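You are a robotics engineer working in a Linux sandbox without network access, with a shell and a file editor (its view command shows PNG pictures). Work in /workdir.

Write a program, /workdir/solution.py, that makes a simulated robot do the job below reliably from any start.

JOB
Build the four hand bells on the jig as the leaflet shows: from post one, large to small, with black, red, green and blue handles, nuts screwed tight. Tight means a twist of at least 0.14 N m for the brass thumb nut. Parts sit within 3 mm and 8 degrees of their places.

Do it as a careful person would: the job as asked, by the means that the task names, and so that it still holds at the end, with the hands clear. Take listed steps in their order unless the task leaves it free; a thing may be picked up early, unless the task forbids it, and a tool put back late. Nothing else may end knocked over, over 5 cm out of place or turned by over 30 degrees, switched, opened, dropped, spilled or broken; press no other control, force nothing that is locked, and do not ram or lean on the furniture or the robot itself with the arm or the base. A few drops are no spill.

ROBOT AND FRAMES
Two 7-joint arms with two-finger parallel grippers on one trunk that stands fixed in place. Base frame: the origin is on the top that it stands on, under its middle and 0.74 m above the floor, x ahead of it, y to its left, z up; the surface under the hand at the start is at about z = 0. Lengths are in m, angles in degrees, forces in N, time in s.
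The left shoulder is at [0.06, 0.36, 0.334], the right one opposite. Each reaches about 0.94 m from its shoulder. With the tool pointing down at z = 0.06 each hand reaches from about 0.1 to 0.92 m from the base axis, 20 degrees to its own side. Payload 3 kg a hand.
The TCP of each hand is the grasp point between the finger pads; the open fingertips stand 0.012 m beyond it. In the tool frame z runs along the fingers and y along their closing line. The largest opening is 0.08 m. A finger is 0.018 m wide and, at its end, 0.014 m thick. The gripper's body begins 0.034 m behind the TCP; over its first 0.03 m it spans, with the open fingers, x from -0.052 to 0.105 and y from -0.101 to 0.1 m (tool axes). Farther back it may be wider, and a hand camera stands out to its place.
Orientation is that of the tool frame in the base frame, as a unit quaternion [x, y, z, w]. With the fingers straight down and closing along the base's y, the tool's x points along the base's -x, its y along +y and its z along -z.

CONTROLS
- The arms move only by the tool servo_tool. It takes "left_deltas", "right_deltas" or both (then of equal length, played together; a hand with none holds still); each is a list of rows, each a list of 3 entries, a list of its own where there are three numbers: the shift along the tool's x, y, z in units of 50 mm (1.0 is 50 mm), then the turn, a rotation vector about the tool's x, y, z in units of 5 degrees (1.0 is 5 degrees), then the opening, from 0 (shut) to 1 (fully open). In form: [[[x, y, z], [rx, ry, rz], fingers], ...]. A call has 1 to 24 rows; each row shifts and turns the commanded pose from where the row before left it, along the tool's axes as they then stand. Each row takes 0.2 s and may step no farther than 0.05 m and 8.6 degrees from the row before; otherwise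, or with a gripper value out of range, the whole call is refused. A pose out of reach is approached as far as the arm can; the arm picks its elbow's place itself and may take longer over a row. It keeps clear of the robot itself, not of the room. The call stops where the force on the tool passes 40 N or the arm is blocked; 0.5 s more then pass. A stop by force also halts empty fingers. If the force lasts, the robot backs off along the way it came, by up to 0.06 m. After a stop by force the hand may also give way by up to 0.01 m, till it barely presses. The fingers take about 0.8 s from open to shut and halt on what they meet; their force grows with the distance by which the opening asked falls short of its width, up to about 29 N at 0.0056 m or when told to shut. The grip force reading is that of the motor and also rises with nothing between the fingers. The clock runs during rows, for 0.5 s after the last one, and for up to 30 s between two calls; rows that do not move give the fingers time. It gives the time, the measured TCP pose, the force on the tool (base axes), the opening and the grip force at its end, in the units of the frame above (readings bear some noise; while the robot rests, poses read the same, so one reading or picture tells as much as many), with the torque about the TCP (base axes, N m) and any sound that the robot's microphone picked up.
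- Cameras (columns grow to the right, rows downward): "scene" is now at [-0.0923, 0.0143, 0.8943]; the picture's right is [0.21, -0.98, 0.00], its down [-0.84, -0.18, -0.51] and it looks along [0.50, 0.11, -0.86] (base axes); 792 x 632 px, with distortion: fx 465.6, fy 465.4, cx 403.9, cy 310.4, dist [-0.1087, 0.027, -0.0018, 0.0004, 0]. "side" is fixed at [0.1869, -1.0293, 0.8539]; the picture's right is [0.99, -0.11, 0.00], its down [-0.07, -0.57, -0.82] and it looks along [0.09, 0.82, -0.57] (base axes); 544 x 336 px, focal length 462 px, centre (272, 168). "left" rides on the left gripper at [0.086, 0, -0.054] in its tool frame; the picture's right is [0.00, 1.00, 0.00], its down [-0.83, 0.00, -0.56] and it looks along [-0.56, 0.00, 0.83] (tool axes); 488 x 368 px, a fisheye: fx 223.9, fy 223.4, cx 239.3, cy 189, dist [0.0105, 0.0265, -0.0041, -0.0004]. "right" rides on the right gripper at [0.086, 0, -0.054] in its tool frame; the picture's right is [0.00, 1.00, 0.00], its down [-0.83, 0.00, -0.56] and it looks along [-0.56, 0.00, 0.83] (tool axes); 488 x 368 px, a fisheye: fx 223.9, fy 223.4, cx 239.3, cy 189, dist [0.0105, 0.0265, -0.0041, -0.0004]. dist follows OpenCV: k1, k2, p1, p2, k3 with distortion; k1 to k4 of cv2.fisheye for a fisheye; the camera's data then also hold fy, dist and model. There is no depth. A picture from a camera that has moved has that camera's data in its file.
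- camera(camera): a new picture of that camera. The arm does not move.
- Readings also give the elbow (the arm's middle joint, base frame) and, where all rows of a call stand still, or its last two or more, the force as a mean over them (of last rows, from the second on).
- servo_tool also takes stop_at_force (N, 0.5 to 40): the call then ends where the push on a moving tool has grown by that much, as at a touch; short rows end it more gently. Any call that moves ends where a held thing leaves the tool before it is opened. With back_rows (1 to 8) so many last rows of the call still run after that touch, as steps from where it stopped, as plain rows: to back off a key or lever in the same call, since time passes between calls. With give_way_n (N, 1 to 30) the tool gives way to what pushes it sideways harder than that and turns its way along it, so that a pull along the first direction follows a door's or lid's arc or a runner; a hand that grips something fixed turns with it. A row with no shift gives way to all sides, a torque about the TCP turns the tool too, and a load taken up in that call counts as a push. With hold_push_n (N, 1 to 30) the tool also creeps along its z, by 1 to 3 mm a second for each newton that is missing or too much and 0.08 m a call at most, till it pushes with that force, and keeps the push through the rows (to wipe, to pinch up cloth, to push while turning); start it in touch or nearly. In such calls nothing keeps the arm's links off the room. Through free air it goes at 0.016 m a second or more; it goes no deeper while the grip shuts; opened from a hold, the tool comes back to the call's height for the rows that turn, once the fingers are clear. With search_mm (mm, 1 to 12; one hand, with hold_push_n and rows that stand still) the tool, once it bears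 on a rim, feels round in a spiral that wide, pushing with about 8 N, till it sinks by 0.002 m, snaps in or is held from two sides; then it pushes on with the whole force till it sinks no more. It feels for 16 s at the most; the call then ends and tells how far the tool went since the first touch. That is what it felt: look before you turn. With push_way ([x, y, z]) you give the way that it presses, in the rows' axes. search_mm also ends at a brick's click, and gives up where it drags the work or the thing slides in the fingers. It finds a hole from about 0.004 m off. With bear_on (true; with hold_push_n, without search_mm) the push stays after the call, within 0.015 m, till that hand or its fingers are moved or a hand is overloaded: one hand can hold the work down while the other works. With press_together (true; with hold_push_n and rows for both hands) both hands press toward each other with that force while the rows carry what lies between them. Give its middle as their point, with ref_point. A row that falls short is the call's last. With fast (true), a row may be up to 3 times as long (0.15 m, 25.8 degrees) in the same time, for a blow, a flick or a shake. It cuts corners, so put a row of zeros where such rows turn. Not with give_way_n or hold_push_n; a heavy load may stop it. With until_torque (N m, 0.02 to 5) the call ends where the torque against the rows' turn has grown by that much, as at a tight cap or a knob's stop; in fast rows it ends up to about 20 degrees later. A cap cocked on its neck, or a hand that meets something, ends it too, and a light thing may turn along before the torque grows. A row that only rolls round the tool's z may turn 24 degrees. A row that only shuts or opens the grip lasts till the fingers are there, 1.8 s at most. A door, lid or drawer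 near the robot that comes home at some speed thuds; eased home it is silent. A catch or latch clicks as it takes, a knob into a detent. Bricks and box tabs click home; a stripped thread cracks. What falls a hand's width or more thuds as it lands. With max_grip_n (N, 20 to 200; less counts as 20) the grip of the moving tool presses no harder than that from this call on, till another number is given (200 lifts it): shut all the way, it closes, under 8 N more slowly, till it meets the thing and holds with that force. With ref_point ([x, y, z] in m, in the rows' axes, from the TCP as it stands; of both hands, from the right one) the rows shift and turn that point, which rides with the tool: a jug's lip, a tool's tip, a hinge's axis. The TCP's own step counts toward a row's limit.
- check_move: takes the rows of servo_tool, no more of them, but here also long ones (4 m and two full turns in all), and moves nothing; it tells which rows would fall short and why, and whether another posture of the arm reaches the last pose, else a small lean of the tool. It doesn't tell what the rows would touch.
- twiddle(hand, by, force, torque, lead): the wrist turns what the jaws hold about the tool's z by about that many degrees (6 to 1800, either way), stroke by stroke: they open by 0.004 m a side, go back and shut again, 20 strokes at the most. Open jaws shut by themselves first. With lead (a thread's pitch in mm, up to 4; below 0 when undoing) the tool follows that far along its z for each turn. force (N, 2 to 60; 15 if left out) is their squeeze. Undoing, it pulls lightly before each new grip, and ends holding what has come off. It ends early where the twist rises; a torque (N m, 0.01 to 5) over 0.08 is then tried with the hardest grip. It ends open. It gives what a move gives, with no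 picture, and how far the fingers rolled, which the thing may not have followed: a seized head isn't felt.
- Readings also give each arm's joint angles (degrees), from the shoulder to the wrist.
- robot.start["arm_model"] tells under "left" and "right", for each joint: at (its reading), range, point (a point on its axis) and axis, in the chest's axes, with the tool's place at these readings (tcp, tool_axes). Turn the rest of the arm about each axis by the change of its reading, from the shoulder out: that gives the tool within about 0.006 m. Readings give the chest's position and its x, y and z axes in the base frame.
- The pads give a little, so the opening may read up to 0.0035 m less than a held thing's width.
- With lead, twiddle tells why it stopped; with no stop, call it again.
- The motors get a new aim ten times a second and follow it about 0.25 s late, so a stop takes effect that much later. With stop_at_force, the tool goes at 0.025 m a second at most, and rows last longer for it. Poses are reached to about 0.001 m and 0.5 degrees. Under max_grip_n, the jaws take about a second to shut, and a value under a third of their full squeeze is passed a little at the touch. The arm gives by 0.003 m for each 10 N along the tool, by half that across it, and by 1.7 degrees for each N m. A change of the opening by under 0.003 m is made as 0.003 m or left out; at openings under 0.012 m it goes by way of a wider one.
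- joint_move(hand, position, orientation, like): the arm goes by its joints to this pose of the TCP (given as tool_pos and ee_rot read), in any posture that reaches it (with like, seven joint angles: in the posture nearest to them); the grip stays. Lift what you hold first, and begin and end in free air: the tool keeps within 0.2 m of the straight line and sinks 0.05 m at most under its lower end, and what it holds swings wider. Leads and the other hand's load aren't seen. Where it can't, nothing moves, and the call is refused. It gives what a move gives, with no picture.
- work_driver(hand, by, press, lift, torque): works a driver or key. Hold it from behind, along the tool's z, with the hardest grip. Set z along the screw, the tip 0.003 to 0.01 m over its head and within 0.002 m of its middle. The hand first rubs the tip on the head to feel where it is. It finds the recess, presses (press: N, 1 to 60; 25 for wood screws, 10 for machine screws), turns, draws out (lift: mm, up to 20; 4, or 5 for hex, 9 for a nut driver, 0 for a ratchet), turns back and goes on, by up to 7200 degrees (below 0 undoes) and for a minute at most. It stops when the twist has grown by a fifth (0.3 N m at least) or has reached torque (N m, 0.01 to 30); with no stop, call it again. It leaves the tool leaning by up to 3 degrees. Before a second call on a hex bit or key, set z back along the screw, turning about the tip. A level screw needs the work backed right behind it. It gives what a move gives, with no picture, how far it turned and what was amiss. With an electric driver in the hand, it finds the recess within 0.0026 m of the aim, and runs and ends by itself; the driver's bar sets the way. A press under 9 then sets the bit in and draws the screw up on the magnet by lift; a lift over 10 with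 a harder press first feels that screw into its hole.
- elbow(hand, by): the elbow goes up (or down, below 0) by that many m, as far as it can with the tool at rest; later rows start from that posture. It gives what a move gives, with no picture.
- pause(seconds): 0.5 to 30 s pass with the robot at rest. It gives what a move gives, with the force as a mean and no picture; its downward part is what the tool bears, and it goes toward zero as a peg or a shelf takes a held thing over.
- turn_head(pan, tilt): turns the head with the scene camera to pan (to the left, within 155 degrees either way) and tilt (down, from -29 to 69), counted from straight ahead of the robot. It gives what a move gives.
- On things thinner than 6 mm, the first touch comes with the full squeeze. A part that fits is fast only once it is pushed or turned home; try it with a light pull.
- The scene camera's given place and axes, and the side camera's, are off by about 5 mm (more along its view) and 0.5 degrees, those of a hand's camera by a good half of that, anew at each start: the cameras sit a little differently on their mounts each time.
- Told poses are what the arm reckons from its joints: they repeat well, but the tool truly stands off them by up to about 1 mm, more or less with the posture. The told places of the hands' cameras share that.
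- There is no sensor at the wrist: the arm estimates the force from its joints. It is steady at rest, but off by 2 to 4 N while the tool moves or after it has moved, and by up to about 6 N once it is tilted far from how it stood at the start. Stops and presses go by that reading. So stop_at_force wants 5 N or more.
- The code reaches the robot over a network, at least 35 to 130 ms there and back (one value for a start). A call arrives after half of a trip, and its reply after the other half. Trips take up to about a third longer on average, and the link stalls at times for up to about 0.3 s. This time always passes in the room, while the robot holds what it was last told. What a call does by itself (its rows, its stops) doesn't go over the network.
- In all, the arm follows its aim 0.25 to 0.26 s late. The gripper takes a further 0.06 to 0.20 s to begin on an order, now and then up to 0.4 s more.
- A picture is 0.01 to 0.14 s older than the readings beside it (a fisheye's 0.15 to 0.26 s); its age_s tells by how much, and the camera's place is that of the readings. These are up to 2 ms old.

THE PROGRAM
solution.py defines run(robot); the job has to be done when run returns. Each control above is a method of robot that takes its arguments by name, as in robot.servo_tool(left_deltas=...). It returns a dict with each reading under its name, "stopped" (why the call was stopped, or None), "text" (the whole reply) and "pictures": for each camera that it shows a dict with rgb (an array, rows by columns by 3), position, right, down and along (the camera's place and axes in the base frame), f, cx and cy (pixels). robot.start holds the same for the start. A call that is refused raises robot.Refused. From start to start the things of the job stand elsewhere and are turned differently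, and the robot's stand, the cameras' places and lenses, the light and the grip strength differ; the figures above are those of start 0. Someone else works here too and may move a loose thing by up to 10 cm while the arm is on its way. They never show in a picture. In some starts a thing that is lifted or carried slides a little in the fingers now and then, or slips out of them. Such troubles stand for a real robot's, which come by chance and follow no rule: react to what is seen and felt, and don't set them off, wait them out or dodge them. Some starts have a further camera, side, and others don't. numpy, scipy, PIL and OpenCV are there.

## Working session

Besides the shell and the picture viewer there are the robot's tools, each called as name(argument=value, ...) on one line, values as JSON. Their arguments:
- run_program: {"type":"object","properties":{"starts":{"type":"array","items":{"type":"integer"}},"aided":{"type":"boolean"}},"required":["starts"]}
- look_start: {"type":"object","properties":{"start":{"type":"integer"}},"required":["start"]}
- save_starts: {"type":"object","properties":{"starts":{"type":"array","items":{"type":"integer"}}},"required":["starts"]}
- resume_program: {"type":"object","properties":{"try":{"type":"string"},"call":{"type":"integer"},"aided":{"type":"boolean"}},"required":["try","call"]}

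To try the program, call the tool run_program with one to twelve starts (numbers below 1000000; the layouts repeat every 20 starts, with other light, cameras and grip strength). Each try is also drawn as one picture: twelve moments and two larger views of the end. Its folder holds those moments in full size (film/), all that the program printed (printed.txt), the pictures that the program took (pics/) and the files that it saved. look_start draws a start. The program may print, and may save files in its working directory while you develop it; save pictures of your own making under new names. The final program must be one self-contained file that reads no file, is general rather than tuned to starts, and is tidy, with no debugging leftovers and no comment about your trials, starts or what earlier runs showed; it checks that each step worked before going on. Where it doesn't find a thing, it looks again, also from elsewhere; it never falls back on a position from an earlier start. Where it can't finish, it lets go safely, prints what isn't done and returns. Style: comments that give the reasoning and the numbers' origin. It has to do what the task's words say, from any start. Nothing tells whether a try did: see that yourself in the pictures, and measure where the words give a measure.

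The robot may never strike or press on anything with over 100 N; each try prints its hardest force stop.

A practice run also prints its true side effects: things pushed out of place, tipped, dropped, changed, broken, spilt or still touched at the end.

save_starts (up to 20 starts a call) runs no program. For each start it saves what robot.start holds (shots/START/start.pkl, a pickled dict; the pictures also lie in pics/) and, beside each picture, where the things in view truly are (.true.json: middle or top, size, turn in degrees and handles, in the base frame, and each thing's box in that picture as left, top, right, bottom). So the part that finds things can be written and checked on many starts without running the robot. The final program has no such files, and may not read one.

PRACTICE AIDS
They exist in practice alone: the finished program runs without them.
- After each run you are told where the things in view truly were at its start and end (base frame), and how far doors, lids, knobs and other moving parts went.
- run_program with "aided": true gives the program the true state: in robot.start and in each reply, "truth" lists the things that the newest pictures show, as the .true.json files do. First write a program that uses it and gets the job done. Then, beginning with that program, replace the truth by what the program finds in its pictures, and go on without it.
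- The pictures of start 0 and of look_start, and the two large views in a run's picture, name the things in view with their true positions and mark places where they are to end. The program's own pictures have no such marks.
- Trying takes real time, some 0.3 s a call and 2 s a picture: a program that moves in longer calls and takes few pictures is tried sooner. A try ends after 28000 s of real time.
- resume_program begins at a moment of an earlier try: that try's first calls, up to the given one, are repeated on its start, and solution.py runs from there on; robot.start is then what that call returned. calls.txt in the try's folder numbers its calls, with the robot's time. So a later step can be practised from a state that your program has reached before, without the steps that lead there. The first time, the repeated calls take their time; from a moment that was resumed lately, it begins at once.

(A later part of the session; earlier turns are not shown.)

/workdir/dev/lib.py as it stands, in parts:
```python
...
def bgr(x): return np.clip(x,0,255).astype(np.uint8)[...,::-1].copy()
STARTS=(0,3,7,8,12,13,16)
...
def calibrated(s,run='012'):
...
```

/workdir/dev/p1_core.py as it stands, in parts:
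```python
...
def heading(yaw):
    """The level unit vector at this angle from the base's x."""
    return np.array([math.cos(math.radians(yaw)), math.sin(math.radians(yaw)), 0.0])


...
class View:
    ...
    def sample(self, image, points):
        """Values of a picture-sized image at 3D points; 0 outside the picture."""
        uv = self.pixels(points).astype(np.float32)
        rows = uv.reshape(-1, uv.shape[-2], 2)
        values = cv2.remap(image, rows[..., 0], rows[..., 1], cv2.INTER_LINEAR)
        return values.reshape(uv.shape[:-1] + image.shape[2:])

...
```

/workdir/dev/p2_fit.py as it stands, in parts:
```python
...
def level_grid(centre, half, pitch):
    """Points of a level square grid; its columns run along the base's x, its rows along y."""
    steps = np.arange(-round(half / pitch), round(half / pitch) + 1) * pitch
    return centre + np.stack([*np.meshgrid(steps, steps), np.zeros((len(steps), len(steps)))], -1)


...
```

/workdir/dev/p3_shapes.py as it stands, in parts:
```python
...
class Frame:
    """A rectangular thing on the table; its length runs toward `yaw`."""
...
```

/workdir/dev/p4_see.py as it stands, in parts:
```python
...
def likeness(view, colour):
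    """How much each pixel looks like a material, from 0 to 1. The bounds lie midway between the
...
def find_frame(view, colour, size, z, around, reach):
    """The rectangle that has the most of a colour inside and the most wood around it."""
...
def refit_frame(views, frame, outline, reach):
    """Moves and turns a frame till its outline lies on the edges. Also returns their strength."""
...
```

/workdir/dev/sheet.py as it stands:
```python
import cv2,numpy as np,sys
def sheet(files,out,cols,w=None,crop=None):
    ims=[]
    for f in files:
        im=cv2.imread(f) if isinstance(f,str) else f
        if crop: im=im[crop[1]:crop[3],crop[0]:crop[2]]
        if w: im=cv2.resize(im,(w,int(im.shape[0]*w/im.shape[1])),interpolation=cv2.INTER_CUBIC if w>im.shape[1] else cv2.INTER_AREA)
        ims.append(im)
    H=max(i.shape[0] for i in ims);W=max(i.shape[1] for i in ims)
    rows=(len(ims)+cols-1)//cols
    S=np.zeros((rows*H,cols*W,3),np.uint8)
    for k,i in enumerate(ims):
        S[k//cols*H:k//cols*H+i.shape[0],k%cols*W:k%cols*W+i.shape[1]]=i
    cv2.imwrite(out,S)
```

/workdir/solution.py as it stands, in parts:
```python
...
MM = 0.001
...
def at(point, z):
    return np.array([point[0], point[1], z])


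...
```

```bash
cd /workdir/dev; cat p1_core.py
```

```text
"""Builds four hand bells on their jig: rods, cups, ferrules, handles and nuts, as the leaflet shows.

Lengths are in metres and angles in degrees, in the base frame unless a comment says otherwise.
"""
import math
import time
from dataclasses import dataclass, replace
from functools import cached_property

import cv2
import numpy as np
from scipy import ndimage
from scipy.optimize import least_squares
from scipy.spatial.transform import Rotation

MM = 0.001
UP = np.array([0.0, 0.0, 1.0])


class Trouble(Exception):
    """A step did not work out; the caller looks again and retries, or gives the step up."""


# ---------------------------------------------------------------------------------- geometry

def unit(v):
    return v / np.linalg.norm(v, axis=-1, keepdims=True)


def heading(yaw):
    """The level unit vector at this angle from the base's x."""
    return np.array([math.cos(math.radians(yaw)), math.sin(math.radians(yaw)), 0.0])


def bearing(v):
    return math.degrees(math.atan2(v[1], v[0]))


def wrap(angle, period=360.0):
    return (angle + period / 2) % period - period / 2


def at(point, z):
    return np.array([point[0], point[1], z])


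def apart(a, b):
    """Distance as seen from above."""
    return math.hypot(a[0] - b[0], a[1] - b[1])


def hand_axes(yaw, pitch=0.0):
    """Tool axes (columns). At pitch 0 the fingers point down and the hand's camera faces `yaw`;
    a positive pitch turns the hand about its closing line so that the camera rises."""
    return Rotation.from_euler("yz", [pitch, yaw], degrees=True).as_matrix() @ np.diag([-1.0, 1.0, -1.0])


# -------------------------------------------------------------------------------- kinematics

# Link lengths and joint ranges as robot.start["arm_model"] lays them out.
UPPER_ARM, FOREARM, KNEE, WRIST_OFFSET, HAND_LENGTH = 0.316, 0.384, 0.0825, 0.088, 0.207
SHOULDER = {"left": np.array([0.06, 0.36, 0.334]), "right": np.array([0.06, -0.36, 0.334])}
# The fourth joint is kept above 45: the arm is straight, and can pull no more, at 27.
JOINT_LOW = np.array([-164, -99, -164, 45, -164, -33, -209])
JOINT_HIGH = np.array([164, 99, 164, 174, 164, 179, 119])


def angle_about(a, b, axis):
    return np.degrees(np.arctan2((np.cross(a, b) * axis).sum(-1), (a * b).sum(-1)))


def postures(side, point, axes):
    """Joint angles (rows) that reach a tool pose. The last joint is swept; it fixes the wrist's
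    centre, the triangle shoulder-elbow-wrist gives the elbow, and the joint axes give the rest."""
    mirror = 1 if side == "right" else -1
    q7 = np.tile(np.arange(JOINT_LOW[6], JOINT_HIGH[6], 3.0), 2)
    branch = np.repeat([1, -1], len(q7) // 2)
    roll = np.radians(q7 * mirror)[:, None]
    offset = -np.cos(roll) * axes[:, 0] + np.sin(roll) * axes[:, 1]
    axis6 = np.cross(offset, axes[:, 2])
    span = point - HAND_LENGTH * axes[:, 2] - WRIST_OFFSET * offset - SHOULDER[side]
    length, along = np.linalg.norm(span, axis=1), unit(span)
    upper, fore = math.hypot(UPPER_ARM, KNEE), math.hypot(FOREARM, KNEE)
    with np.errstate(invalid="ignore", divide="ignore"):
        inner = np.arccos((upper ** 2 + fore ** 2 - length ** 2) / (2 * upper * fore))
        q4 = np.pi - inner + math.atan2(KNEE, UPPER_ARM) + math.atan2(KNEE, FOREARM)
        slant = np.arcsin(upper * np.sin(inner) / length) + math.atan2(KNEE, FOREARM)
        share = (along * axis6).sum(1)
        across = unit(axis6 - share[:, None] * along)
        cosine = -share / np.sqrt(1 - share ** 2) / np.tan(slant)
        swing = cosine[:, None] * across + (branch * np.sqrt(1 - cosine ** 2))[:, None] * np.cross(along, across)
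    axis5 = np.cos(slant)[:, None] * along + np.sin(slant)[:, None] * swing
    axis4 = np.cross(along, swing)
    axis3 = np.cos(slant - q4)[:, None] * along + np.sin(slant - q4)[:, None] * swing
    q5, q6 = angle_about(axis4, axis6, axis5), angle_about(axis5, axes[:, 2], axis6)
    found = []
    for lean in (1, -1):
        q1 = np.arctan2(lean * axis3[:, 1], lean * axis3[:, 0])
        q2 = lean * np.arccos(np.clip(axis3[:, 2], -1, 1))
        q3 = angle_about(np.c_[-np.sin(q1), np.cos(q1), 0 * q1], axis4, axis3)
        found.append(np.c_[mirror * np.degrees(q1), np.degrees(q2), mirror * q3, np.degrees(q4), mirror * q5, q6, q7])
    found = np.vstack(found)
    return found[np.isfinite(found).all(1)]


def best_posture(side, point, axes):
    """The easiest elbow-up posture for a pose and its ease (higher is better), or (None, -inf)."""
    q = postures(side, point, axes)
    # A degree of the elbow's range is worth more travel of the hand than one of any other joint.
    room = (np.minimum(q - JOINT_LOW, JOINT_HIGH - q) * [1, 1, 1, 2.5, 1, 1, 1]).min(1)
    usable = (room > 8) & (abs(q[:, 2]) < 60) & (abs(q[:, 4]) < 75)
    if not usable.any():
        return None, -math.inf
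    ease = np.where(usable, np.minimum(room, 40) - 0.25 * abs(q[:, 2]) - 0.1 * abs(q[:, 4]), -math.inf)
    return q[ease.argmax()], ease.max()


# ------------------------------------------------------------------------------------ cameras

CAMERA_IN_TOOL = np.array([0.086, 0.0, -0.054])
CAMERA_AXES = np.array([[0, 1, 0], [-0.826, 0, -0.5636], [-0.5636, 0, 0.826]])  # right, down, along


class View:
    """A picture with its camera. `mount` corrects the told camera pose: a shift and a rotation
    vector (radians), both in the camera's own axes."""

    def __init__(self, picture, mount=np.zeros(6)):
        self.picture = picture
        self.rgb = np.asarray(picture["rgb"], np.float32)
        told = Rotation.from_matrix([picture["right"], picture["down"], picture["along"]]).as_matrix()
        self.axes = Rotation.from_rotvec(mount[3:]).as_matrix().T @ told
        self.eye = np.asarray(picture["position"], float) + mount[:3] @ told
        self.focal = np.array([picture["f"], picture.get("fy", picture["f"])])
        self.centre = np.array([picture["cx"], picture["cy"]])
        self.dist = np.asarray(picture.get("dist", np.zeros(5)), float)
        self.fisheye = picture.get("model") == "fisheye"
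        self.likenesses = {}

    def pixels(self, points):
        """Picture coordinates of points (any array with 3 in its last axis)."""
        c = (np.asarray(points) - self.eye) @ self.axes.T
        k = self.dist
        if self.fisheye:
            radius = np.hypot(c[..., 0], c[..., 1]) + 1e-12
            angle = np.arctan2(radius, c[..., 2])
            a2 = angle * angle
            scale = angle * (1 + a2 * (k[0] + a2 * (k[1] + a2 * (k[2] + a2 * k[3])))) / radius
            flat = c[..., :2] * scale[..., None]
        else:
            x, y = (np.clip(c[..., i] / np.maximum(c[..., 2], 1e-6), -2, 2) for i in (0, 1))
            r2 = x * x + y * y
            scale = 1 + r2 * (k[0] + r2 * (k[1] + r2 * k[4]))
            flat = np.stack([x * scale + 2 * k[2] * x * y + k[3] * (r2 + 2 * x * x),
                             y * scale + 2 * k[3] * x * y + k[2] * (r2 + 2 * y * y)], -1)
        return flat * self.focal + self.centre

    def sample(self, image, points):
        """Values of a picture-sized image at 3D points; 0 outside the picture."""
        uv = self.pixels(points).astype(np.float32)
        rows = uv.reshape(-1, uv.shape[-2], 2)
        values = cv2.remap(image, rows[..., 0], rows[..., 1], cv2.INTER_LINEAR)
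        return values.reshape(uv.shape[:-1] + image.shape[2:])

    @cached_property
    def clear(self):
        """1 where the picture shows the room: for a hand, inside the lens's circle and off the gripper."""
        rows, columns = np.indices(self.rgb.shape[:2])
        across, down = (columns - self.centre[0]) / self.focal[0], (rows - self.centre[1]) / self.focal[1]
        if not self.fisheye:
            return np.ones(rows.shape, np.float32)
        return ((np.hypot(across, down) < 1.03) & (down < np.where(abs(across) < 0.28, 0.52, 0.19))).astype(np.float32)

    @cached_property
    def tint(self):
        """Log red/green, log blue/green and log brightness, each relative to the table's wood.
        The wood is taken from the warmer of the bright pixels, which undoes the camera's cast."""
        logs = np.log(cv2.GaussianBlur(self.rgb, (0, 0), 0.7) + 8)
        tint = np.dstack([logs[..., 0] - logs[..., 1], logs[..., 2] - logs[..., 1], logs.mean(2)])
        pixels = tint[::2, ::2][self.clear[::2, ::2] > 0]
        pixels = pixels[pixels[:, 2] > np.quantile(pixels[:, 2], 0.45)]
        warmth = pixels[:, 0] - pixels[:, 1]
        low, high = np.quantile(warmth, [0.7, 0.92])
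        return tint - np.median(pixels[(warmth >= low) & (warmth <= high)], 0)

    @cached_property
    def slopes(self):
        """Change of each colour per pixel along the rows and columns, relative to the light there."""
        light = cv2.GaussianBlur(self.rgb.mean(2), (0, 0), 6)[..., None] + 15
        smooth = cv2.GaussianBlur(self.rgb, (0, 0), 0.7)
        return [cv2.Scharr(smooth, -1, *order) / 32 / light for order in ((1, 0), (0, 1))]


# --------------------------------------------------------------------------------------- arms

FULL_OPENING = 0.08
TRAVEL_Z = 0.27
STILL = [0.0, 0.0, 0.0]


class Arm:
    """One arm. Rows of servo_tool add up on the commanded pose, so that pose is kept here as
    `point` and `axes`; `reached` is what the arm tells."""

    def __init__(self, robot, side):
        self.robot, self.side = robot, side
        self.reply = robot.start
        self.opening = self.reading("finger_gap")
        self.mount = np.zeros(6)
        self.take_stock()

    def reading(self, name):
        return self.reply[f"{self.side}_{name}"]

    @property
    def reached(self):
        return np.array(self.reading("tool_pos"), float)

    def take_stock(self):
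        self.point, self.axes = self.reached, Rotation.from_quat(self.reading("ee_rot")).as_matrix()

    def rows_to(self, point, axes, step):
        """Equal rows from the commanded pose to a new one (a row may turn 8.6 degrees at most)."""
        turn = Rotation.from_matrix(self.axes.T @ axes).as_rotvec()
        count = max(1, math.ceil(np.linalg.norm(point - self.point) / step), math.ceil(np.degrees(np.linalg.norm(turn)) / 8))
        grip = min(1.0, self.opening / FULL_OPENING)
        rows = []
        for i in range(count):
            frame = self.axes @ Rotation.from_rotvec(turn * i / count).as_matrix()
            shift = frame.T @ (point - self.point) / count
            rows.append([(shift / 0.05).tolist(), (np.degrees(turn / count) / 5).tolist(), grip])
        return rows

    def glide(self, point=None, axes=None, step=0.04, **options):
        """Moves the tool along a straight line. Returns whether a stop cut the move short."""
        point = self.point if point is None else np.asarray(point, float)
        axes = self.axes if axes is None else axes
        rows = self.rows_to(point, axes, step)
        for first in range(0, len(rows), 24):
            self.reply = self.robot.servo_tool(**{f"{self.side}_deltas": rows[first:first + 24]}, **options)
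            if self.reply["stopped"]:
                break
        if self.reply["stopped"] or np.linalg.norm(self.reached - point) > 4 * MM:
            self.take_stock()
        else:
            self.point, self.axes = point, axes
        return bool(self.reply["stopped"])

    def travel(self, point, axes):
        """Goes to a pose by way of the travel height, in the best posture for it."""
        high = at(point, max(point[2], TRAVEL_Z))
        posture = best_posture(self.side, high, axes)[0]
        if posture is None:
            raise Trouble(f"the {self.side} arm cannot reach {np.round(point, 3)}")
        if self.point[2] < TRAVEL_Z - MM:
            self.glide(at(self.point, TRAVEL_Z))
        try:
            self.reply = self.robot.joint_move(hand=self.side, position=high.tolist(), like=posture.tolist(),
                                               orientation=Rotation.from_matrix(axes).as_quat().tolist())
        except self.robot.Refused as refusal:
            raise Trouble(f"the {self.side} arm finds no way: {refusal}") from None
        self.point, self.axes = high, axes
        if high[2] > point[2] + MM:
            self.glide(point)

    def look(self):
        # A fisheye's picture is up to 0.26 s old, so the arm has to have been at rest that long.
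        time.sleep(0.4)
        return View(self.robot.camera(camera=self.side)["pictures"][self.side], self.mount)


def viewpoint(target, distance, yaw, lean, pitch):
    """Tool pose that puts the hand's camera `distance` from a target, seeing it toward `yaw`
    at `lean` from straight down."""
    axes = hand_axes(yaw, pitch)
    sight = math.sin(math.radians(lean)) * heading(yaw) - math.cos(math.radians(lean)) * UP
    return target - distance * sight - axes @ CAMERA_IN_TOOL, axes
```

```bash
cd /workdir/dev; cat p2_fit.py p3_shapes.py
```

```text
# ------------------------------------------------------------------- fitting outlines to edges

def level_grid(centre, half, pitch):
    """Points of a level square grid; its columns run along the base's x, its rows along y."""
    steps = np.arange(-round(half / pitch), round(half / pitch) + 1) * pitch
    return centre + np.stack([*np.meshgrid(steps, steps), np.zeros((len(steps), len(steps)))], -1)


def polygon(corners, spacing=1 * MM):
    """An outline (points and their tangents) along a closed polygon."""
    points, tangents = [], []
    for start, end in zip(corners, np.roll(corners, -1, 0)):
        count = max(1, round(np.linalg.norm(end - start) / spacing))
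        points.append(start + np.outer((np.arange(count) + 0.5) / count, end - start))
        tangents.append(np.tile(unit(end - start), (count, 1)))
    return np.vstack(points), np.vstack(tangents)


def rectangle(centre, yaw, length, width, spacing=1 * MM):
    corners = [(-1, -1), (1, -1), (1, 1), (-1, 1)]
    return polygon(np.array([centre + (a * length * heading(yaw) + b * width * heading(yaw + 90)) / 2
                             for a, b in corners]), spacing)


def circle(centre, radius, count=48):
    angle = np.linspace(0, 2 * np.pi, count, endpoint=False)
    ring = np.c_[np.cos(angle), np.sin(angle), 0 * angle]
    return centre + radius * ring, np.cross(UP, ring)


def joined(*outlines):
    return tuple(np.vstack(column) for column in zip(*outlines))


def edge_strength(view, outline, shifts):
    """For each shift of an outline: how sharply the picture changes across it, from 0 to 1."""
    points, tangents = outline
    along = unit(view.pixels(points + 0.1 * MM * tangents) - view.pixels(points))
    moved = points + shifts[:, None]
    slope_x, slope_y = (view.sample(slopes, moved) for slopes in view.slopes)
    across = slope_x * along[:, 1:] - slope_y * along[:, :1]
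    # Saturating, so that a highlight's edge counts no more than a plain one.
    return np.tanh(np.linalg.norm(across, axis=2) / 0.3).mean(1)


def fit_shift(pairs, reach, plane=np.eye(3)[:2]):
    """The shift within `plane` that lays outlines best on the edges of their views, and the
    strength of those edges. `pairs` holds (view, outline)."""
    best = np.zeros(3)
    for half, pitch in ((reach, 0.5 * MM), (0.5 * MM, 0.1 * MM)):
        shifts = best + level_grid(np.zeros(3), half, pitch).reshape(-1, 3)[:, :2] @ plane
        strength = np.mean([edge_strength(view, outline, shifts) for view, outline in pairs], 0)
        best = shifts[strength.argmax()]
    return best, strength.max()


# The outline of a dark pad of the open gripper as the hand's camera sees it, in tool axes.
PAD = np.array([[8.8, 49.0, 9.4], [8.8, 39.6, 9.4], [-8.8, 40.1, 9.4],
                [-8.8, 40.1, -5.8], [-8.8, 48.3, -6.1], [8.8, 48.7, -5.8]]) * MM


def fit_mount(views):
    """Finds the error of a hand camera's told pose from where it sees the two open pads. That
    makes it right at the TCP, where it matters. Also returns how clear the pads' edges were."""
    # The mean of several pictures keeps the pads and washes out what lies behind them.
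    picture = dict(views[-1].picture, rgb=np.mean([view.rgb for view in views], 0))
    told = View(picture)
    axes = told.axes.T @ CAMERA_AXES
    outlines = [polygon(told.eye + (PAD * [1, side, 1] - CAMERA_IN_TOOL) @ axes.T) for side in (-1, 1)]
    middles = np.array([points.mean(0) for points, _ in outlines])
    likely_error = np.array([2 * MM, 2 * MM, 5 * MM, 0.004, 0.004, 0.004])  # from the cameras' data
    mount = np.zeros(6)
    for reach in (10 * MM, 2 * MM, 1 * MM):
        view = View(picture, mount)
        shifts, strengths = zip(*(fit_shift([(view, outline)], reach, axes.T[1:]) for outline in outlines))
        seen = view.pixels(middles + shifts)

        def misses(x):
            return np.r_[(View(picture, x * likely_error).pixels(middles) - seen).ravel() / 0.1, x]

        mount = least_squares(misses, np.zeros(6)).x * likely_error
    return mount, min(strengths)
# ---------------------------------------------------------------------------------- the parts

class Shape:
    """A turned part. `profile` lists (height, radius) in mm; `rings` the circles on it that show
    from above, such as its bore."""

    def __init__(self, name, colour, profile, rings=()):
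        self.name, self.colour = name, colour
        self.profile = np.array(profile, float) * MM
        self.rings = np.array(rings, float).reshape(-1, 2) * MM
        self.height, self.radius = self.profile.max(0)

    def radius_at(self, height):
        return np.interp(height, *self.profile.T)

    def outline(self, view, base):
        """The edges that a camera sees of the part standing on `base`. Seen from the camera,
        level circles stay circles on a level plane, so the silhouette is the rim of their union."""
        heights = np.union1d(self.profile[:, 0], np.arange(0, self.height, 1.5 * MM))
        radii = self.radius_at(heights)
        points, tangents = joined(*(circle(base + h * UP, r, 60) for h, r in zip(heights, radii)))
        drop = view.eye[2] - base[2] - heights
        flat = (points - view.eye)[:, :2] / (view.eye[2] - points[:, 2:])
        centres = (base - view.eye)[:2] / drop[:, None]
        depth = (radii / drop - np.linalg.norm(flat[:, None] - centres, axis=2)).max(1) * drop.mean()
        rim = np.flatnonzero(depth < 0.02 * MM)
        # Keep one point for each millimetre of the rim.
        rim = rim[np.unique((flat[rim] * drop.mean() / MM).round(), axis=0, return_index=True)[1]]
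        return joined((points[rim], tangents[rim]), *(circle(base + h * UP, r, 40) for h, r in self.rings))


def cup_shape(name, height, mouth, waist):
    profile = [(0, mouth), (2, mouth - 0.5), (0.18 * height, 0.45 * waist + 0.55 * mouth), (0.4 * height, waist + 0.5),
               (0.86 * height, waist), (0.92 * height, 0.8 * waist), (0.97 * height, 0.5 * waist), (height, 2.6)]
    return Shape(name, "brass", profile, [(height, 2.6)])


CUPS = [cup_shape(f"{size} cup", 49 - 4 * i, 29.25 - 2.65 * i, 19.8 - 1.0 * i)
        for i, size in enumerate(("largest", "large", "small", "smallest"))]
FERRULE = Shape("ferrule", "copper", [(0, 8.9), (10, 8.9)], [(10, 8.9), (10, 3)])
HANDLES = [Shape(f"{colour} handle", colour, [(0, 8.7), (3, 8.7), (12, 6.8), (20, 7.5), (30, 9.6), (40, 10.3), (47, 10), (52, 9)], [(52, 3)])
           for colour in ("black", "red", "green", "blue")]
NUT = Shape("nut", "brass", [(0, 10.4), (11, 10.4), (11.1, 4.5), (14, 6.3), (17, 7), (20, 6.3), (22.5, 4.3), (24, 1)])
# The rod from its collar up; its square shank and its clapper hang 35 mm under the collar.
ROD = Shape("rod", None, [(0, 10.5), (2, 10.5), (2.1, 2.5), (77, 2.5)], [(2, 10.5), (77, 2.5)])
SHAFT = Shape("shaft", None, [(0, 2.5), (50, 2.5)])
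ROD_HANG = 0.035


@dataclass
class Part:
    """A part somewhere: `base` is the middle of its lower face and `axis` points to its top."""
    shape: Shape
    base: np.ndarray
    axis: np.ndarray

    @property
    def upright(self):
        return self.axis[2] > 0.9

    @property
    def middle(self):
        return self.base + self.axis * self.shape.height / 2

    def hoops(self):
        """Points on the part's surface: one circle for each entry of its profile."""
        across = unit(np.cross(self.axis, [0.3, 0.5, 0.8]))
        ring = circle(np.zeros(3), 1, 24)[0] @ [across, np.cross(self.axis, across), self.axis]
        return np.array([self.base + height * self.axis + radius * ring for height, radius in self.shape.profile])


@dataclass
class Frame:
    """A rectangular thing on the table; its length runs toward `yaw`."""
    centre: np.ndarray
    yaw: float
    length: float
    width: float

    def point(self, along, across, z):
        return at(self.centre + along * heading(self.yaw) + across * heading(self.yaw + 90), z)

    def holds(self, point, margin=0.0):
        offset = point - self.centre
        return (abs(offset @ heading(self.yaw)) < self.length / 2 + margin
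                and abs(offset @ heading(self.yaw + 90)) < self.width / 2 + margin)

    def outline(self, z, inset=0.0):
        return rectangle(at(self.centre, z), self.yaw, self.length - 2 * inset, self.width - 2 * inset, 4 * MM)

    def reversed(self):
        return replace(self, yaw=self.yaw + 180)


# Sizes of the fixtures, measured in pictures. A tray's length runs toward its pegs or rod holders.
JIG_SIZE, PLATE_TOP, POST_TOP = (0.33, 0.084), 0.022, 0.070
POST_SPACING, POST_WIDTH, SOCKET_WIDTH = 0.079, 0.018, 0.0135
CUP_TRAY_SIZE, SMALL_TRAY_SIZE = (0.254, 0.216), (0.218, 0.233)
TRAY_FLOOR, RIM_TOP, RIM_WIDTH = 0.006, 0.016, 0.005
HOLDERS, HOLDER_TOP, HOLDER_WIDTH = [(0.095, (i - 1.5) * 0.05) for i in range(4)], 0.046, 0.024
PEGS, PEG_TOP = [(0.068, (i - 1.5) * 0.051) for i in range(4)], 0.02


def post_top(jig, index):
    """The jig's length runs from post one (index 0) to post four."""
    return jig.point((index - 1.5) * POST_SPACING, 0, POST_TOP)


def post_outline(jig, index):
    return joined(*(rectangle(post_top(jig, index), jig.yaw, side, side) for side in (POST_WIDTH, SOCKET_WIDTH)))


def jig_outline(jig):
    return joined(jig.outline(PLATE_TOP), *(post_outline(jig, index) for index in range(4)))


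def tray_outline(tray):
    return joined(tray.outline(RIM_TOP), tray.outline(RIM_TOP, RIM_WIDTH))
```

```bash
cd /workdir/dev; cat p4_see.py; cat lib.py; cat survey_body.py
```

```text
# ------------------------------------------------------------------------------ finding things

def ramp(values, low, high):
    return np.clip((values - low) / (high - low), 0, 1)


def likeness(view, colour):
    """How much each pixel looks like a material, from 0 to 1. The bounds lie midway between the
    material's tint (see View.tint) and that of whatever on the table looks most like it."""
    if colour not in view.likenesses:
        red, blue, light = np.moveaxis(view.tint, 2, 0)

        def close_to(red_there, blue_there, reach):
            return ramp(np.hypot(red - red_there, blue - blue_there), reach, reach / 2)

        def glare():
            return ramp(light - cv2.GaussianBlur(light, (0, 0), 10), 0.25, 0.4)

        def brass():
            # Closing fills in the white highlights.
            return cv2.morphologyEx(ramp(-blue - 0.8 * abs(red - 0.05), 0.14, 0.3), cv2.MORPH_CLOSE, np.ones((3, 3)))

        rule = {
            "wood": lambda: ramp(red - blue, -0.09, -0.03) * ramp(abs(red), 0.3, 0.2),
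            "jig": lambda: close_to(-0.17, 0.25, 0.13) * ramp(light, -1.0, -0.8),
            "felt": lambda: close_to(-0.22, 0.5, 0.25),
            "card": lambda: close_to(-0.06, 0.055, 0.07),
            "brass": brass,
            "copper": lambda: np.maximum(ramp(red + 0.5 * np.minimum(blue + 0.1, 0), 0.12, 0.22) * ramp(red, 0.55, 0.45), glare()),
            "black": lambda: ramp(light, -0.6, -0.95) * close_to(-0.07, 0.1, 0.22),
            "red": lambda: ramp(red, 0.35, 0.5),
            "green": lambda: ramp(-red, 0.22, 0.36) * ramp(-blue, -0.1, 0),
            "blue": lambda: ramp(blue, 0.35, 0.6) * ramp(-red, 0.1, 0.2),
        }[colour]
        view.likenesses[colour] = (rule() * view.clear).astype(np.float32)
    return view.likenesses[colour]


def find_frame(view, colour, size, z, around, reach):
    """The rectangle that has the most of a colour inside and the most wood around it."""
    pitch = 4 * MM
    grid = level_grid(at(around, z), reach + 0.2, pitch)
    inside, outside = (view.sample(likeness(view, name), grid) for name in (colour, "wood"))
    offsets = level_grid(np.zeros(3), 0.2, pitch)
    best, frame = 0, None
    for yaw in range(-90, 90, 2):
        beyond = np.maximum(abs(offsets @ heading(yaw)) - size[0] / 2, abs(offsets @ heading(yaw + 90)) - size[1] / 2)
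        masks = (beyond < 0) & (beyond > -0.03), (beyond > 0) & (beyond < 0.015)
        scores = [cv2.matchTemplate(image, np.float32(mask / mask.sum()), cv2.TM_CCORR)
                  for image, mask in zip((inside, outside), masks)]
        _, score, _, (column, row) = cv2.minMaxLoc(scores[0] * scores[1])
        if score > best:
            best, frame = score, Frame(at(grid[row + len(offsets) // 2, column + len(offsets) // 2], 0), yaw, *size)
    return frame if best > 0.15 else None


def refit_frame(views, frame, outline, reach):
    """Moves and turns a frame till its outline lies on the edges. Also returns their strength."""
    for turns, pitch, reach in ((np.arange(-4, 4.1, 1), 1.5 * MM, reach), (np.arange(-0.6, 0.61, 0.2), 0.5 * MM, 1.5 * MM)):
        shifts = level_grid(np.zeros(3), reach, pitch).reshape(-1, 3)
        strength = np.array([np.mean([edge_strength(view, outline(replace(frame, yaw=frame.yaw + turn)), shifts)
                                      for view in views], 0) for turn in turns])
        turn, shift = np.unravel_index(strength.argmax(), strength.shape)
        frame = replace(frame, centre=frame.centre + shifts[shift], yaw=frame.yaw + turns[turn])
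    return frame, strength.max()


def digit_contrast(view, jig):
    """How much the four places of the digits stand out on the long side of the jig that faces a view."""
    side = np.sign((view.eye - jig.centre) @ heading(jig.yaw + 90))

    def light(along):
        spots = [jig.point(along + a * MM, side * jig.width / 2, z * MM) for a in range(-4, 5) for z in range(5, 15)]
        return view.sample(view.tint[..., 2].copy(), np.array(spots)).mean()

    places = (np.arange(4) - 1.5) * POST_SPACING
    return np.median([light(place) - (light(place - 0.015) + light(place + 0.015)) / 2 for place in places])


def rod_contrast(views, base):
    """Finds a rod near `base` (the underside of its collar) and says how clearly its shaft shows."""
    shift, _ = fit_shift([(view, ROD.outline(view, base)) for view in views], 5 * MM)
    shaft = base + shift + (ROD.height - SHAFT.height) * UP
    return base + shift, np.mean([edge_strength(view, SHAFT.outline(view, shaft), np.zeros((1, 3)))[0] for view in views])


def silhouette(part, eye, origin, half, pitch):
    """The part's mask on the level grid around `origin`, as cast from a camera's place."""
    hoops = part.hoops()
    flat = eye + (hoops - eye) * (eye[2] - origin[2]) / (eye[2] - hoops[..., 2:])
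    cells = ((flat - origin)[..., :2] / pitch + half) * 16
    mask = np.zeros((2 * half + 1, 2 * half + 1), np.uint8)
    for pair in zip(cells, cells[1:]):
        cv2.fillConvexPoly(mask, cv2.convexHull(np.vstack(pair).round().astype(np.int32)), 1, shift=4)
    return mask.astype(np.float32)


def lying(shape, middle, floor, yaw):
    """A part on its side. A cup rests on its mouth and shoulder, any other on its widest hoop."""
    dip = math.atan2(shape.radius - shape.radius_at(0.86 * shape.height), 0.86 * shape.height) if shape in CUPS else 0
    axis = math.cos(dip) * heading(yaw) - math.sin(dip) * UP
    return Part(shape, at(middle - axis * shape.height / 2, floor + shape.radius * math.cos(dip)), axis)


def fit_pose(views, shape, spot, floor, reach=0.012):
    """The way of standing or lying near a spot that best explains the part's colour in the views.
    Also returns how well it does: the overlap of its silhouette with that colour, 0 to 1."""
    pitch = 1 * MM if shape.height > 0.03 else 0.6 * MM
    half, slack = round(0.95 * max(shape.height, 2 * shape.radius) / pitch), round(reach / pitch)

    def match(parts):
        origin = at(parts[0].middle, floor + min(shape.radius, shape.height / 2))
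        grid = level_grid(origin, (half + slack) * pitch, pitch)
        # Hidden pixels speak neither for nor against a pose.
        votes = [view.sample(2 * likeness(view, shape.colour) - view.clear, grid) for view in views]
        results = []
        for part in parts:
            masks = [silhouette(part, view.eye, origin, half, pitch) for view in views]
            scores = sum(cv2.matchTemplate(vote, mask, cv2.TM_CCORR) for vote, mask in zip(votes, masks))
            _, score, _, (column, row) = cv2.minMaxLoc(scores)
            shift = np.array([column - slack, row - slack, 0]) * pitch
            results.append((score, replace(part, base=part.base + shift), 0.5 + score / sum(m.sum() for m in masks) / 2))
        return max(results, key=lambda result: result[0])

    _, part, overlap = match([Part(shape, at(spot, floor), UP)] + [lying(shape, spot, floor, yaw) for yaw in range(0, 360, 15)])
    if not part.upright:
        yaw = bearing(part.axis)
        _, part, overlap = match([lying(shape, part.middle, floor, yaw + turn) for turn in range(-12, 13, 3)])
    return part, overlap


def colour_spots(views, colour, z, radius, centre, half):
    """Places where the views show about a disc's worth of a colour, the likeliest first."""
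    pitch = 1.5 * MM
    grid = level_grid(at(centre, z), half, pitch)
    amount = sum(view.sample(likeness(view, colour), grid) for view in views)
    amount /= np.maximum(1, sum(view.sample(view.clear, grid) for view in views))
    # A surround that has the colour too marks something larger than the part.
    score = cv2.GaussianBlur(amount, (0, 0), 0.6 * radius / pitch) - cv2.GaussianBlur(amount, (0, 0), 2 * radius / pitch)
    peaks = (score > 0.2) & (score == ndimage.maximum_filter(score, round(2 * radius / pitch)))
    return grid[peaks][np.argsort(-score[peaks])][:12]
import glob,json,sys,numpy as np,cv2
np.set_printoptions(precision=2,suppress=True,linewidth=170)
import os
for f in sorted(glob.glob('/workdir/dev/p[0-9]_*.py')): exec(compile(open(f).read(),f,'exec'))
from sheet import sheet
def pic(png):
    p=json.load(open(png[:-4]+'.json')); p['rgb']=cv2.imread(png)[...,::-1].copy(); return p
def survey(d):
    s=json.load(open(d+'/survey.json'));P={}
    for f in sorted(glob.glob(d+'/pics/*.png'))[4:]:
        p=pic(f)
        if 'scene' in f: P['scene']=p;continue
        for t,pos in s['tags']:
            if t not in P and np.allclose(pos,p['position'],atol=2e-4): P[t]=p;break
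    return P,s['truth']
def bgr(x): return np.clip(x,0,255).astype(np.uint8)[...,::-1].copy()
STARTS=(0,3,7,8,12,13,16)
_M={}
def calibrated(s,run='012'):
    d=f'/workdir/runs/{run}_start{s}';P,T=survey(d);A=json.load(open(d+'/survey.json'))['aims'];V={'scene':View(P['scene'])}
    for side,use,off in(('right',('tray0','tray1','digit0'),[85.9,0.3,-54.9]),('left',('cups0','cups1','rod_0'),[86.2,0,-53.6])):
        vs=[View(P[t]) for t in use];v=vs[-1]
        C=np.array([[0,1,0],[-0.826,0,-0.5636],[-0.5636,0,0.826]]);R=v.axes.T@C
        m,e=fit_mount(vs);_M[s,side]=m,e
        for t in P:
            if t!='scene' and (side=='left')==('cup' in t or 'rod' in t): V[t]=View(P[t],m);V[t].tool=V[t].axes.T@C
    return V,T,A
def sideview(v,o,x0,x1,y0,y1,s=8,g=0.7):
    d=np.array(o)-v.eye;d[2]=0;d=unit(d);ex=np.array([d[1],-d[0],0])
    a=np.arange(x0,x1,1/s);b=np.arange(y1,y0,-1/s);A,B=np.meshgrid(a,b)
    im=bgr(255*(v.sample(v.rgb,np.array(o)+(A[...,None]*ex+B[...,None]*UP)*1e-3)/230)**g)
    for x in range(-60,60,5):
        for y in range(0,200,5):
            if x0<=x<x1 and y0<=y<y1:
                cv2.circle(im,(int((x-x0)*s),int((y1-y)*s)),1,(0,0,255) if x else (255,255,0),-1)
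                if y%10==0: cv2.putText(im,str(y),(0,int((y1-y)*s)+4),0,0.4,(0,0,255))
    return im
import json
def run(robot):
    T={}
    def note(r):
        for t in r.get('truth',[]):
            if not any(np.allclose(t['centre'],u['centre'],atol=0.003) for u in T.get(t['name'],[])): T.setdefault(t['name'],[]).append(t)
    note(robot.start)
    arms={s:Arm(robot,s) for s in('left','right')}
    tags=[];aims={}
    def park(a):
        s=1 if a.side=='left' else -1
        a.travel(at(SHOULDER[a.side]+0.45*heading(55*s),0.33),hand_axes(55*s))
    def shot(a,tag,pose,near=False):
        try:
            if near:a.glide(*pose)
            else:a.travel(*pose)
        except Trouble as e: print(tag,'X',end=' ');return
        if a.reply['stopped'] or np.linalg.norm(a.reached-pose[0])>0.003: print(tag,'short',a.reply['stopped'],end=' ')
        time.sleep(0.4);r=robot.camera(camera=a.side);note(r)
        tags.append((tag,list(map(float,r['pictures'][a.side]['position']))))
        return View(r['pictures'][a.side])
    def close(a,tag,p,z,dys=(-35,35)):
        r=apart(p,SHOULDER[a.side]);b=bearing(p-SHOULDER[a.side]);aims[tag]=list(map(float,p))
        pitch=0 if r>0.32 else 20 if r>0.27 else 35
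        for i,dy in enumerate(dys): shot(a,f'{tag}_{i}',(at(p,z),hand_axes(b+dy*(1 if pitch==0 else 0.6),pitch)),i>0)
    for a in arms.values():
        if a.point[2]<0.33:a.glide(at(a.point,0.33))
    for a in arms.values(): park(a)
    robot.turn_head(pan=10,tilt=66);time.sleep(0.3);note(robot.camera(camera='scene'))
    jig=T['hand bell jig'][0];J=at(jig['centre'],0.012)
    named=lambda k:[np.array(t['centre']) for n in T for t in T[n] if k in n]
    small=np.array(named('ferrule')+named('handle'))
    C=at((small.min(0)+small.max(0))/2,0)
    a=arms['right'];b=bearing(C-SHOULDER['right'])
    for i,dy in enumerate((-30,30)): v=shot(a,f'tray{i}',viewpoint(C,0.28,b+dy,0,22),i>0)
    for k,p in enumerate(brass(v,C)):
        bb=bearing(p-SHOULDER['right'])
        shot(a,f'nuttop{k}',viewpoint(p,0.19,bb,0,28))
        if p[0]<0.43: close(a,f'nut{k}',p,0.095,(0,))
        aims[f'nut{k}']=list(map(float,p))
    f=sorted(named('ferrule'),key=lambda p:abs(p[0]-0.32));close(a,'ferrule',f[0],0.08)
    h=sorted(named('handle'),key=lambda p:abs(p[0]-0.34));close(a,'handle',h[0],0.10)
    n=wrap(jig['yaw']+90,180)
    for i,dy in enumerate((0,180)): shot(a,f'digit{i}',viewpoint(J-0.042*heading(n+dy),0.185,n+dy,30,0))
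    close(a,'post',J+0.039*heading(jig['yaw']),0.18,(0,))
    park(a);a=arms['left']
    L=np.mean(named('rod'),0)
    for i,dy in enumerate((-25,25)): shot(a,f'cups{i}',viewpoint(at(L,0)-[0.10,0,0],0.30,bearing(L-SHOULDER['left'])+dy,0,28),i>0)
    close(a,'rod',named('rod')[1],0.155,(-30,30))
    close(a,'cup',named('cup')[0],0.15,(0,))
    close(a,'cupb',named('cup')[-1],0.10,(0,))
    json.dump(dict(truth=T,tags=tags,aims=aims),open('survey.json','w'))
```

```bash
cd /workdir/dev; cat sheet.py; cat > t2.py <<'E'
from lib import *
ims=[]
for s in (0,13,7):
    V,T,A=calibrated(s)
    v=V['scene']
    g=level_grid(np.array([0.36,0.18,0.006]),0.5,0.002)
    im=bgr(v.sample(v.rgb,g))
    lk=np.dstack([v.sample(likeness(v,c),g) for c in('felt','card','wood')])*255
    ims.append(np.hstack([im,lk.astype(np.uint8)])[:,:].transpose(1,0,2)[::-1,::-1])
cv2.imwrite('a.png',np.hstack(ims))
E
python t2.py
```

```text
import cv2,numpy as np,sys
def sheet(files,out,cols,w=None,crop=None):
    ims=[]
    for f in files:
        im=cv2.imread(f) if isinstance(f,str) else f
        if crop: im=im[crop[1]:crop[3],crop[0]:crop[2]]
        if w: im=cv2.resize(im,(w,int(im.shape[0]*w/im.shape[1])),interpolation=cv2.INTER_CUBIC if w>im.shape[1] else cv2.INTER_AREA)
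        ims.append(im)
    H=max(i.shape[0] for i in ims);W=max(i.shape[1] for i in ims)
    rows=(len(ims)+cols-1)//cols
    S=np.zeros((rows*H,cols*W,3),np.uint8)
    for k,i in enumerate(ims):
        S[k//cols*H:k//cols*H+i.shape[0],k%cols*W:k%cols*W+i.shape[1]]=i
    cv2.imwrite(out,S)
```

View /workdir/dev/a.png

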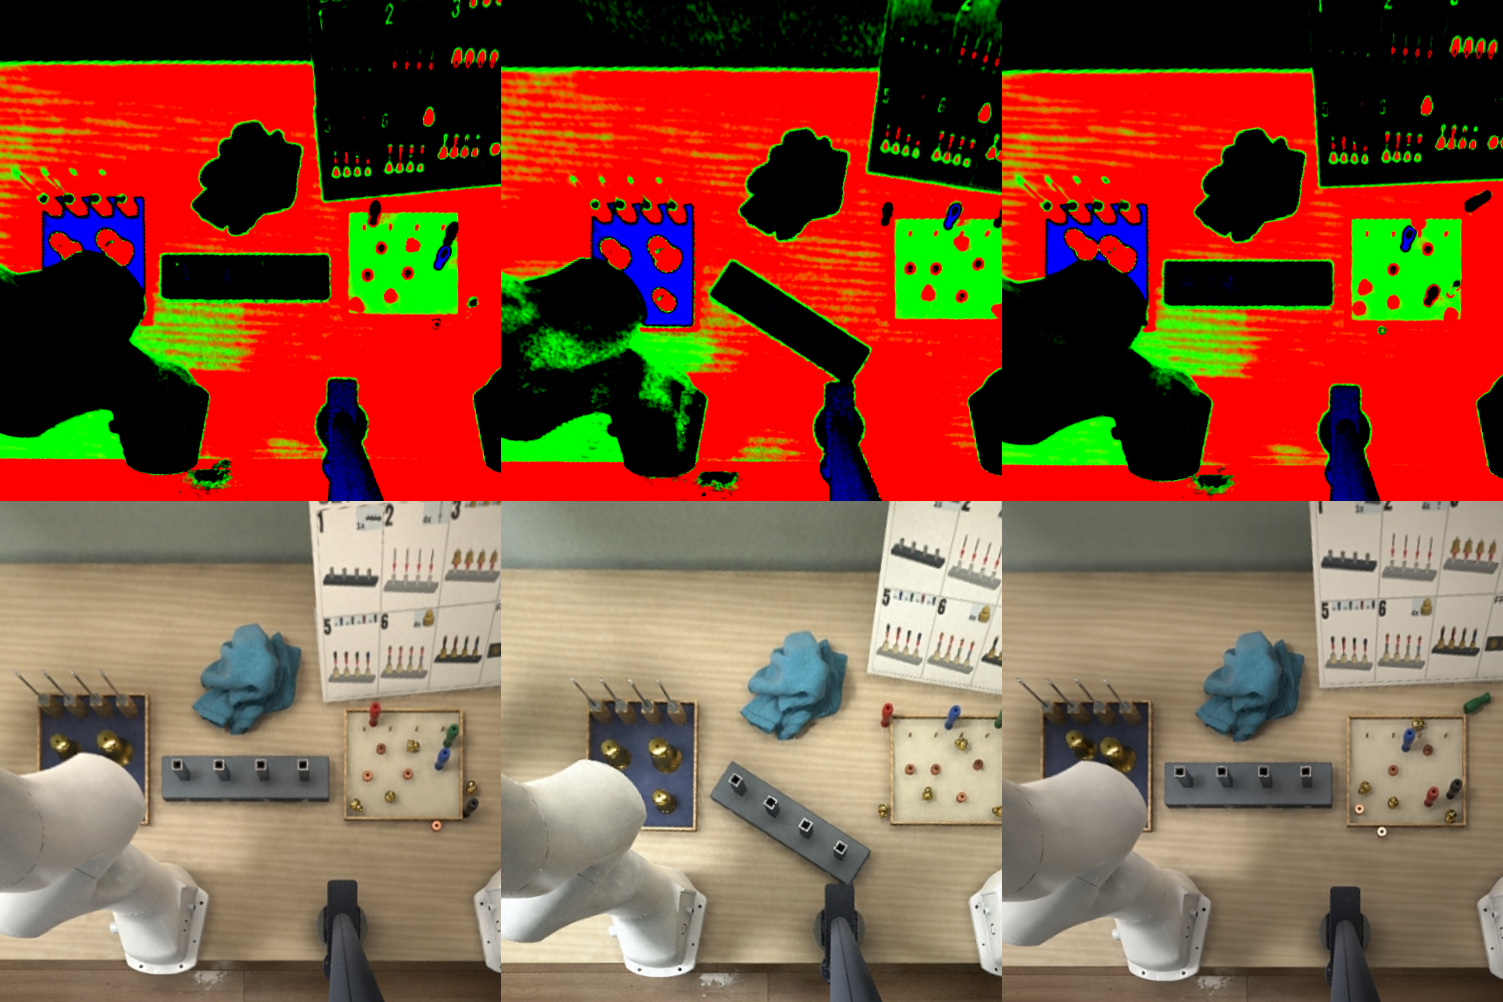

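```bash
cd /workdir/dev; cat > t2.py <<'E'
from lib import *
ims=[]
for s in (0,13,7):
    V,T,A=calibrated(s)
    col=[]
    for t,c in(('cups0',[0.33,0.45]),('tray0',[0.33,-0.15])):
        v=V[t]
        g=level_grid(np.array([*c,0.006]),0.25,0.002)
        im=bgr(v.sample(v.rgb,g))
        lk=np.dstack([v.sample(likeness(v,c),g) for c in('felt','card','wood')])*255
        col.append(np.vstack([im,lk.astype(np.uint8)]).transpose(1,0,2)[::-1,::-1])
    ims.append(np.vstack(col+[cv2.resize(bgr(V['cups0'].rgb),(502,378))]))
cv2.imwrite('a.png',np.hstack(ims))
E
python t2.py
```

```text
(no output)
```

View /workdir/dev/a.png

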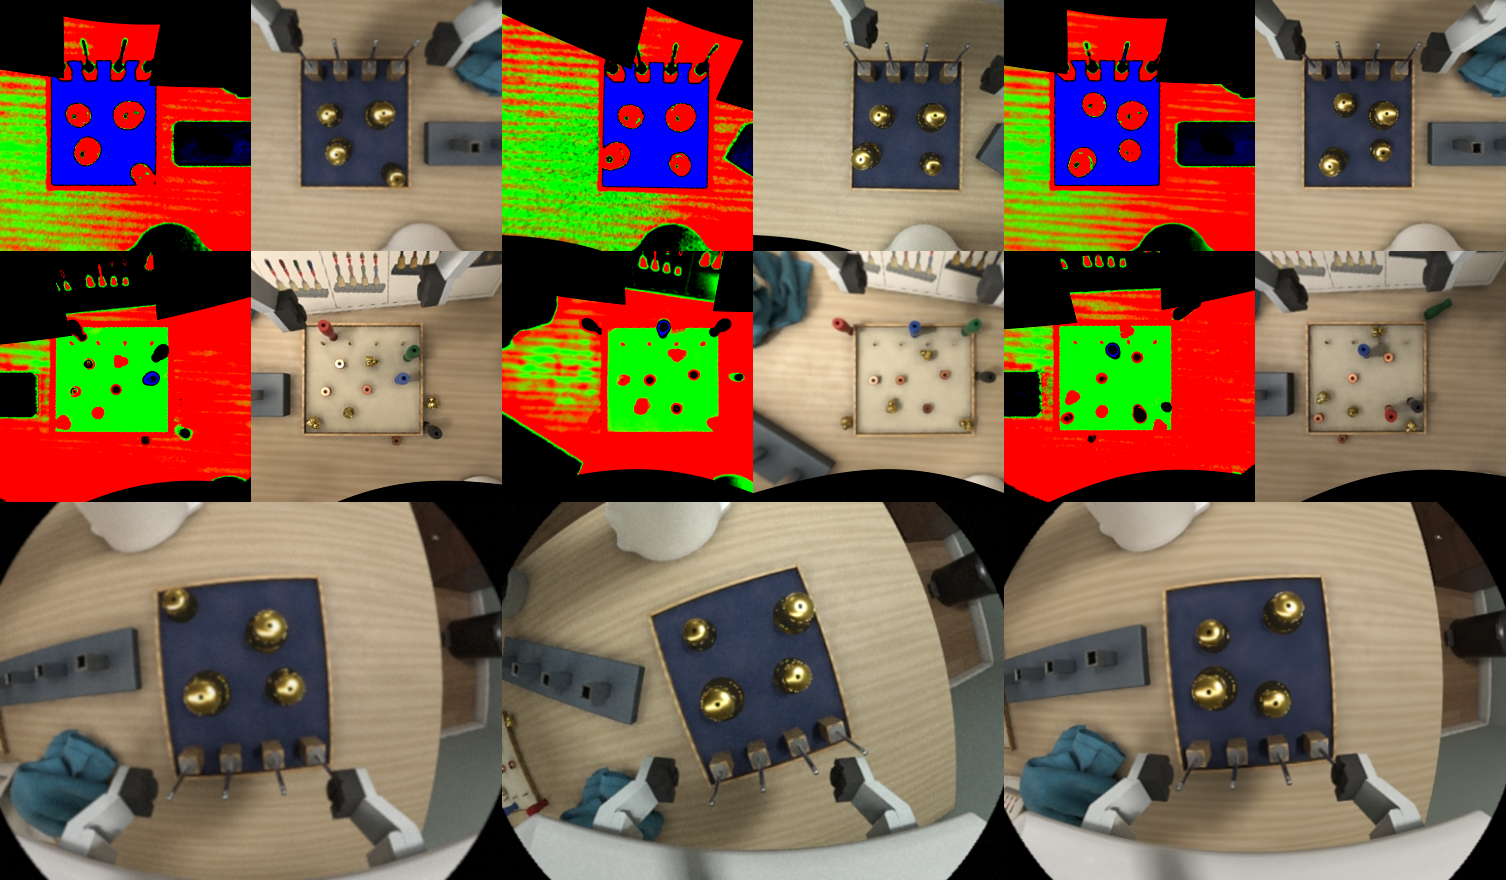

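```bash
cd /workdir/dev; python - <<'E'
s=open('p4_see.py').read()
a=s.index('def find_frame'); b=s.index('def refit_frame')
s=s[:a]+'''def find_frame(view, colour, size, z, around, reach):
    """The rectangle that has the most of a colour inside and the most wood around it. What is
    neither, such as the robot's own shoulder, speaks neither for nor against a place."""
    pitch = 4 * MM
    grid = level_grid(at(around, z), reach + 0.2, pitch)
    votes = view.sample(likeness(view, colour) - likeness(view, "wood"), grid)
    offsets = level_grid(np.zeros(3), 0.2, pitch)
    best, frame = 0.6, None
    for yaw in range(-90, 90, 2):
        beyond = np.maximum(abs(offsets @ heading(yaw)) - size[0] / 2, abs(offsets @ heading(yaw + 90)) - size[1] / 2)
        inside, outside = beyond < -RIM_WIDTH, (beyond > -RIM_WIDTH) & (beyond < 0.012)
        scores = cv2.matchTemplate(votes, np.float32(inside / inside.sum() - outside / outside.sum()), cv2.TM_CCORR)
        _, score, _, (column, row) = cv2.minMaxLoc(scores)
        if score > best:
            best, frame = score, Frame(at(grid[row + len(offsets) // 2, column + len(offsets) // 2], 0), yaw, *size)
    return frame


'''+s[b:]
open('p4_see.py','w').write(s)
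E
cat > t2.py <<'E'
from lib import *
import pickle
F={}
for s in STARTS:
    V,T,A=calibrated(s)
    out=[]
    for c,size,tags in(('jig',JIG_SIZE,('digit0','digit1')),('felt',CUP_TRAY_SIZE,('cups0','cups1')),('card',SMALL_TRAY_SIZE,('tray0','tray1'))):
        f=find_frame(V['scene'],c,size,PLATE_TOP if c=='jig' else TRAY_FLOOR,np.array([0.35,0.15,0]),0.55)
        g=f if c=='jig' else find_frame(V[tags[0]],c,size,TRAY_FLOOR,f.centre,0.06)
        h,e=refit_frame([V[t] for t in tags],g,jig_outline if c=='jig' else tray_outline,0.012)
        F[s,c]=(h.centre,h.yaw)
        out.append(f"{c} {f.centre[:2]*1000} {f.yaw} > {h.centre[:2]*1000} {h.yaw:.1f} e{e:.2f}")
    print(s,' | '.join(out))
pickle.dump(F,open('frames.pkl','wb'))
print({k:v[0]['size'] for k,v in T.items()})
E
python t2.py
```

```text
Traceback (most recent call last):
  File "/workdir/dev/t2.py", line 10, in <module>
    h,e=refit_frame([V[t] for t in tags],g,jig_outline if c=='jig' else tray_outline,0.012)
        ~~~~~~~~~~~^^^^^^^^^^^^^^^^^^^^^^^^^^^^^^^^^^^^^^^^^^^^^^^^^^^^^^^^^^^^^^^^^^^^^^^^
  File "/workdir/dev/p4_see.py", line 61, in refit_frame
    strength = np.array([np.mean([edge_strength(view, outline(replace(frame, yaw=frame.yaw + turn)), shifts)
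                                                                                 ^^^^^^^^^
AttributeError: 'NoneType' object has no attribute 'yaw'
```

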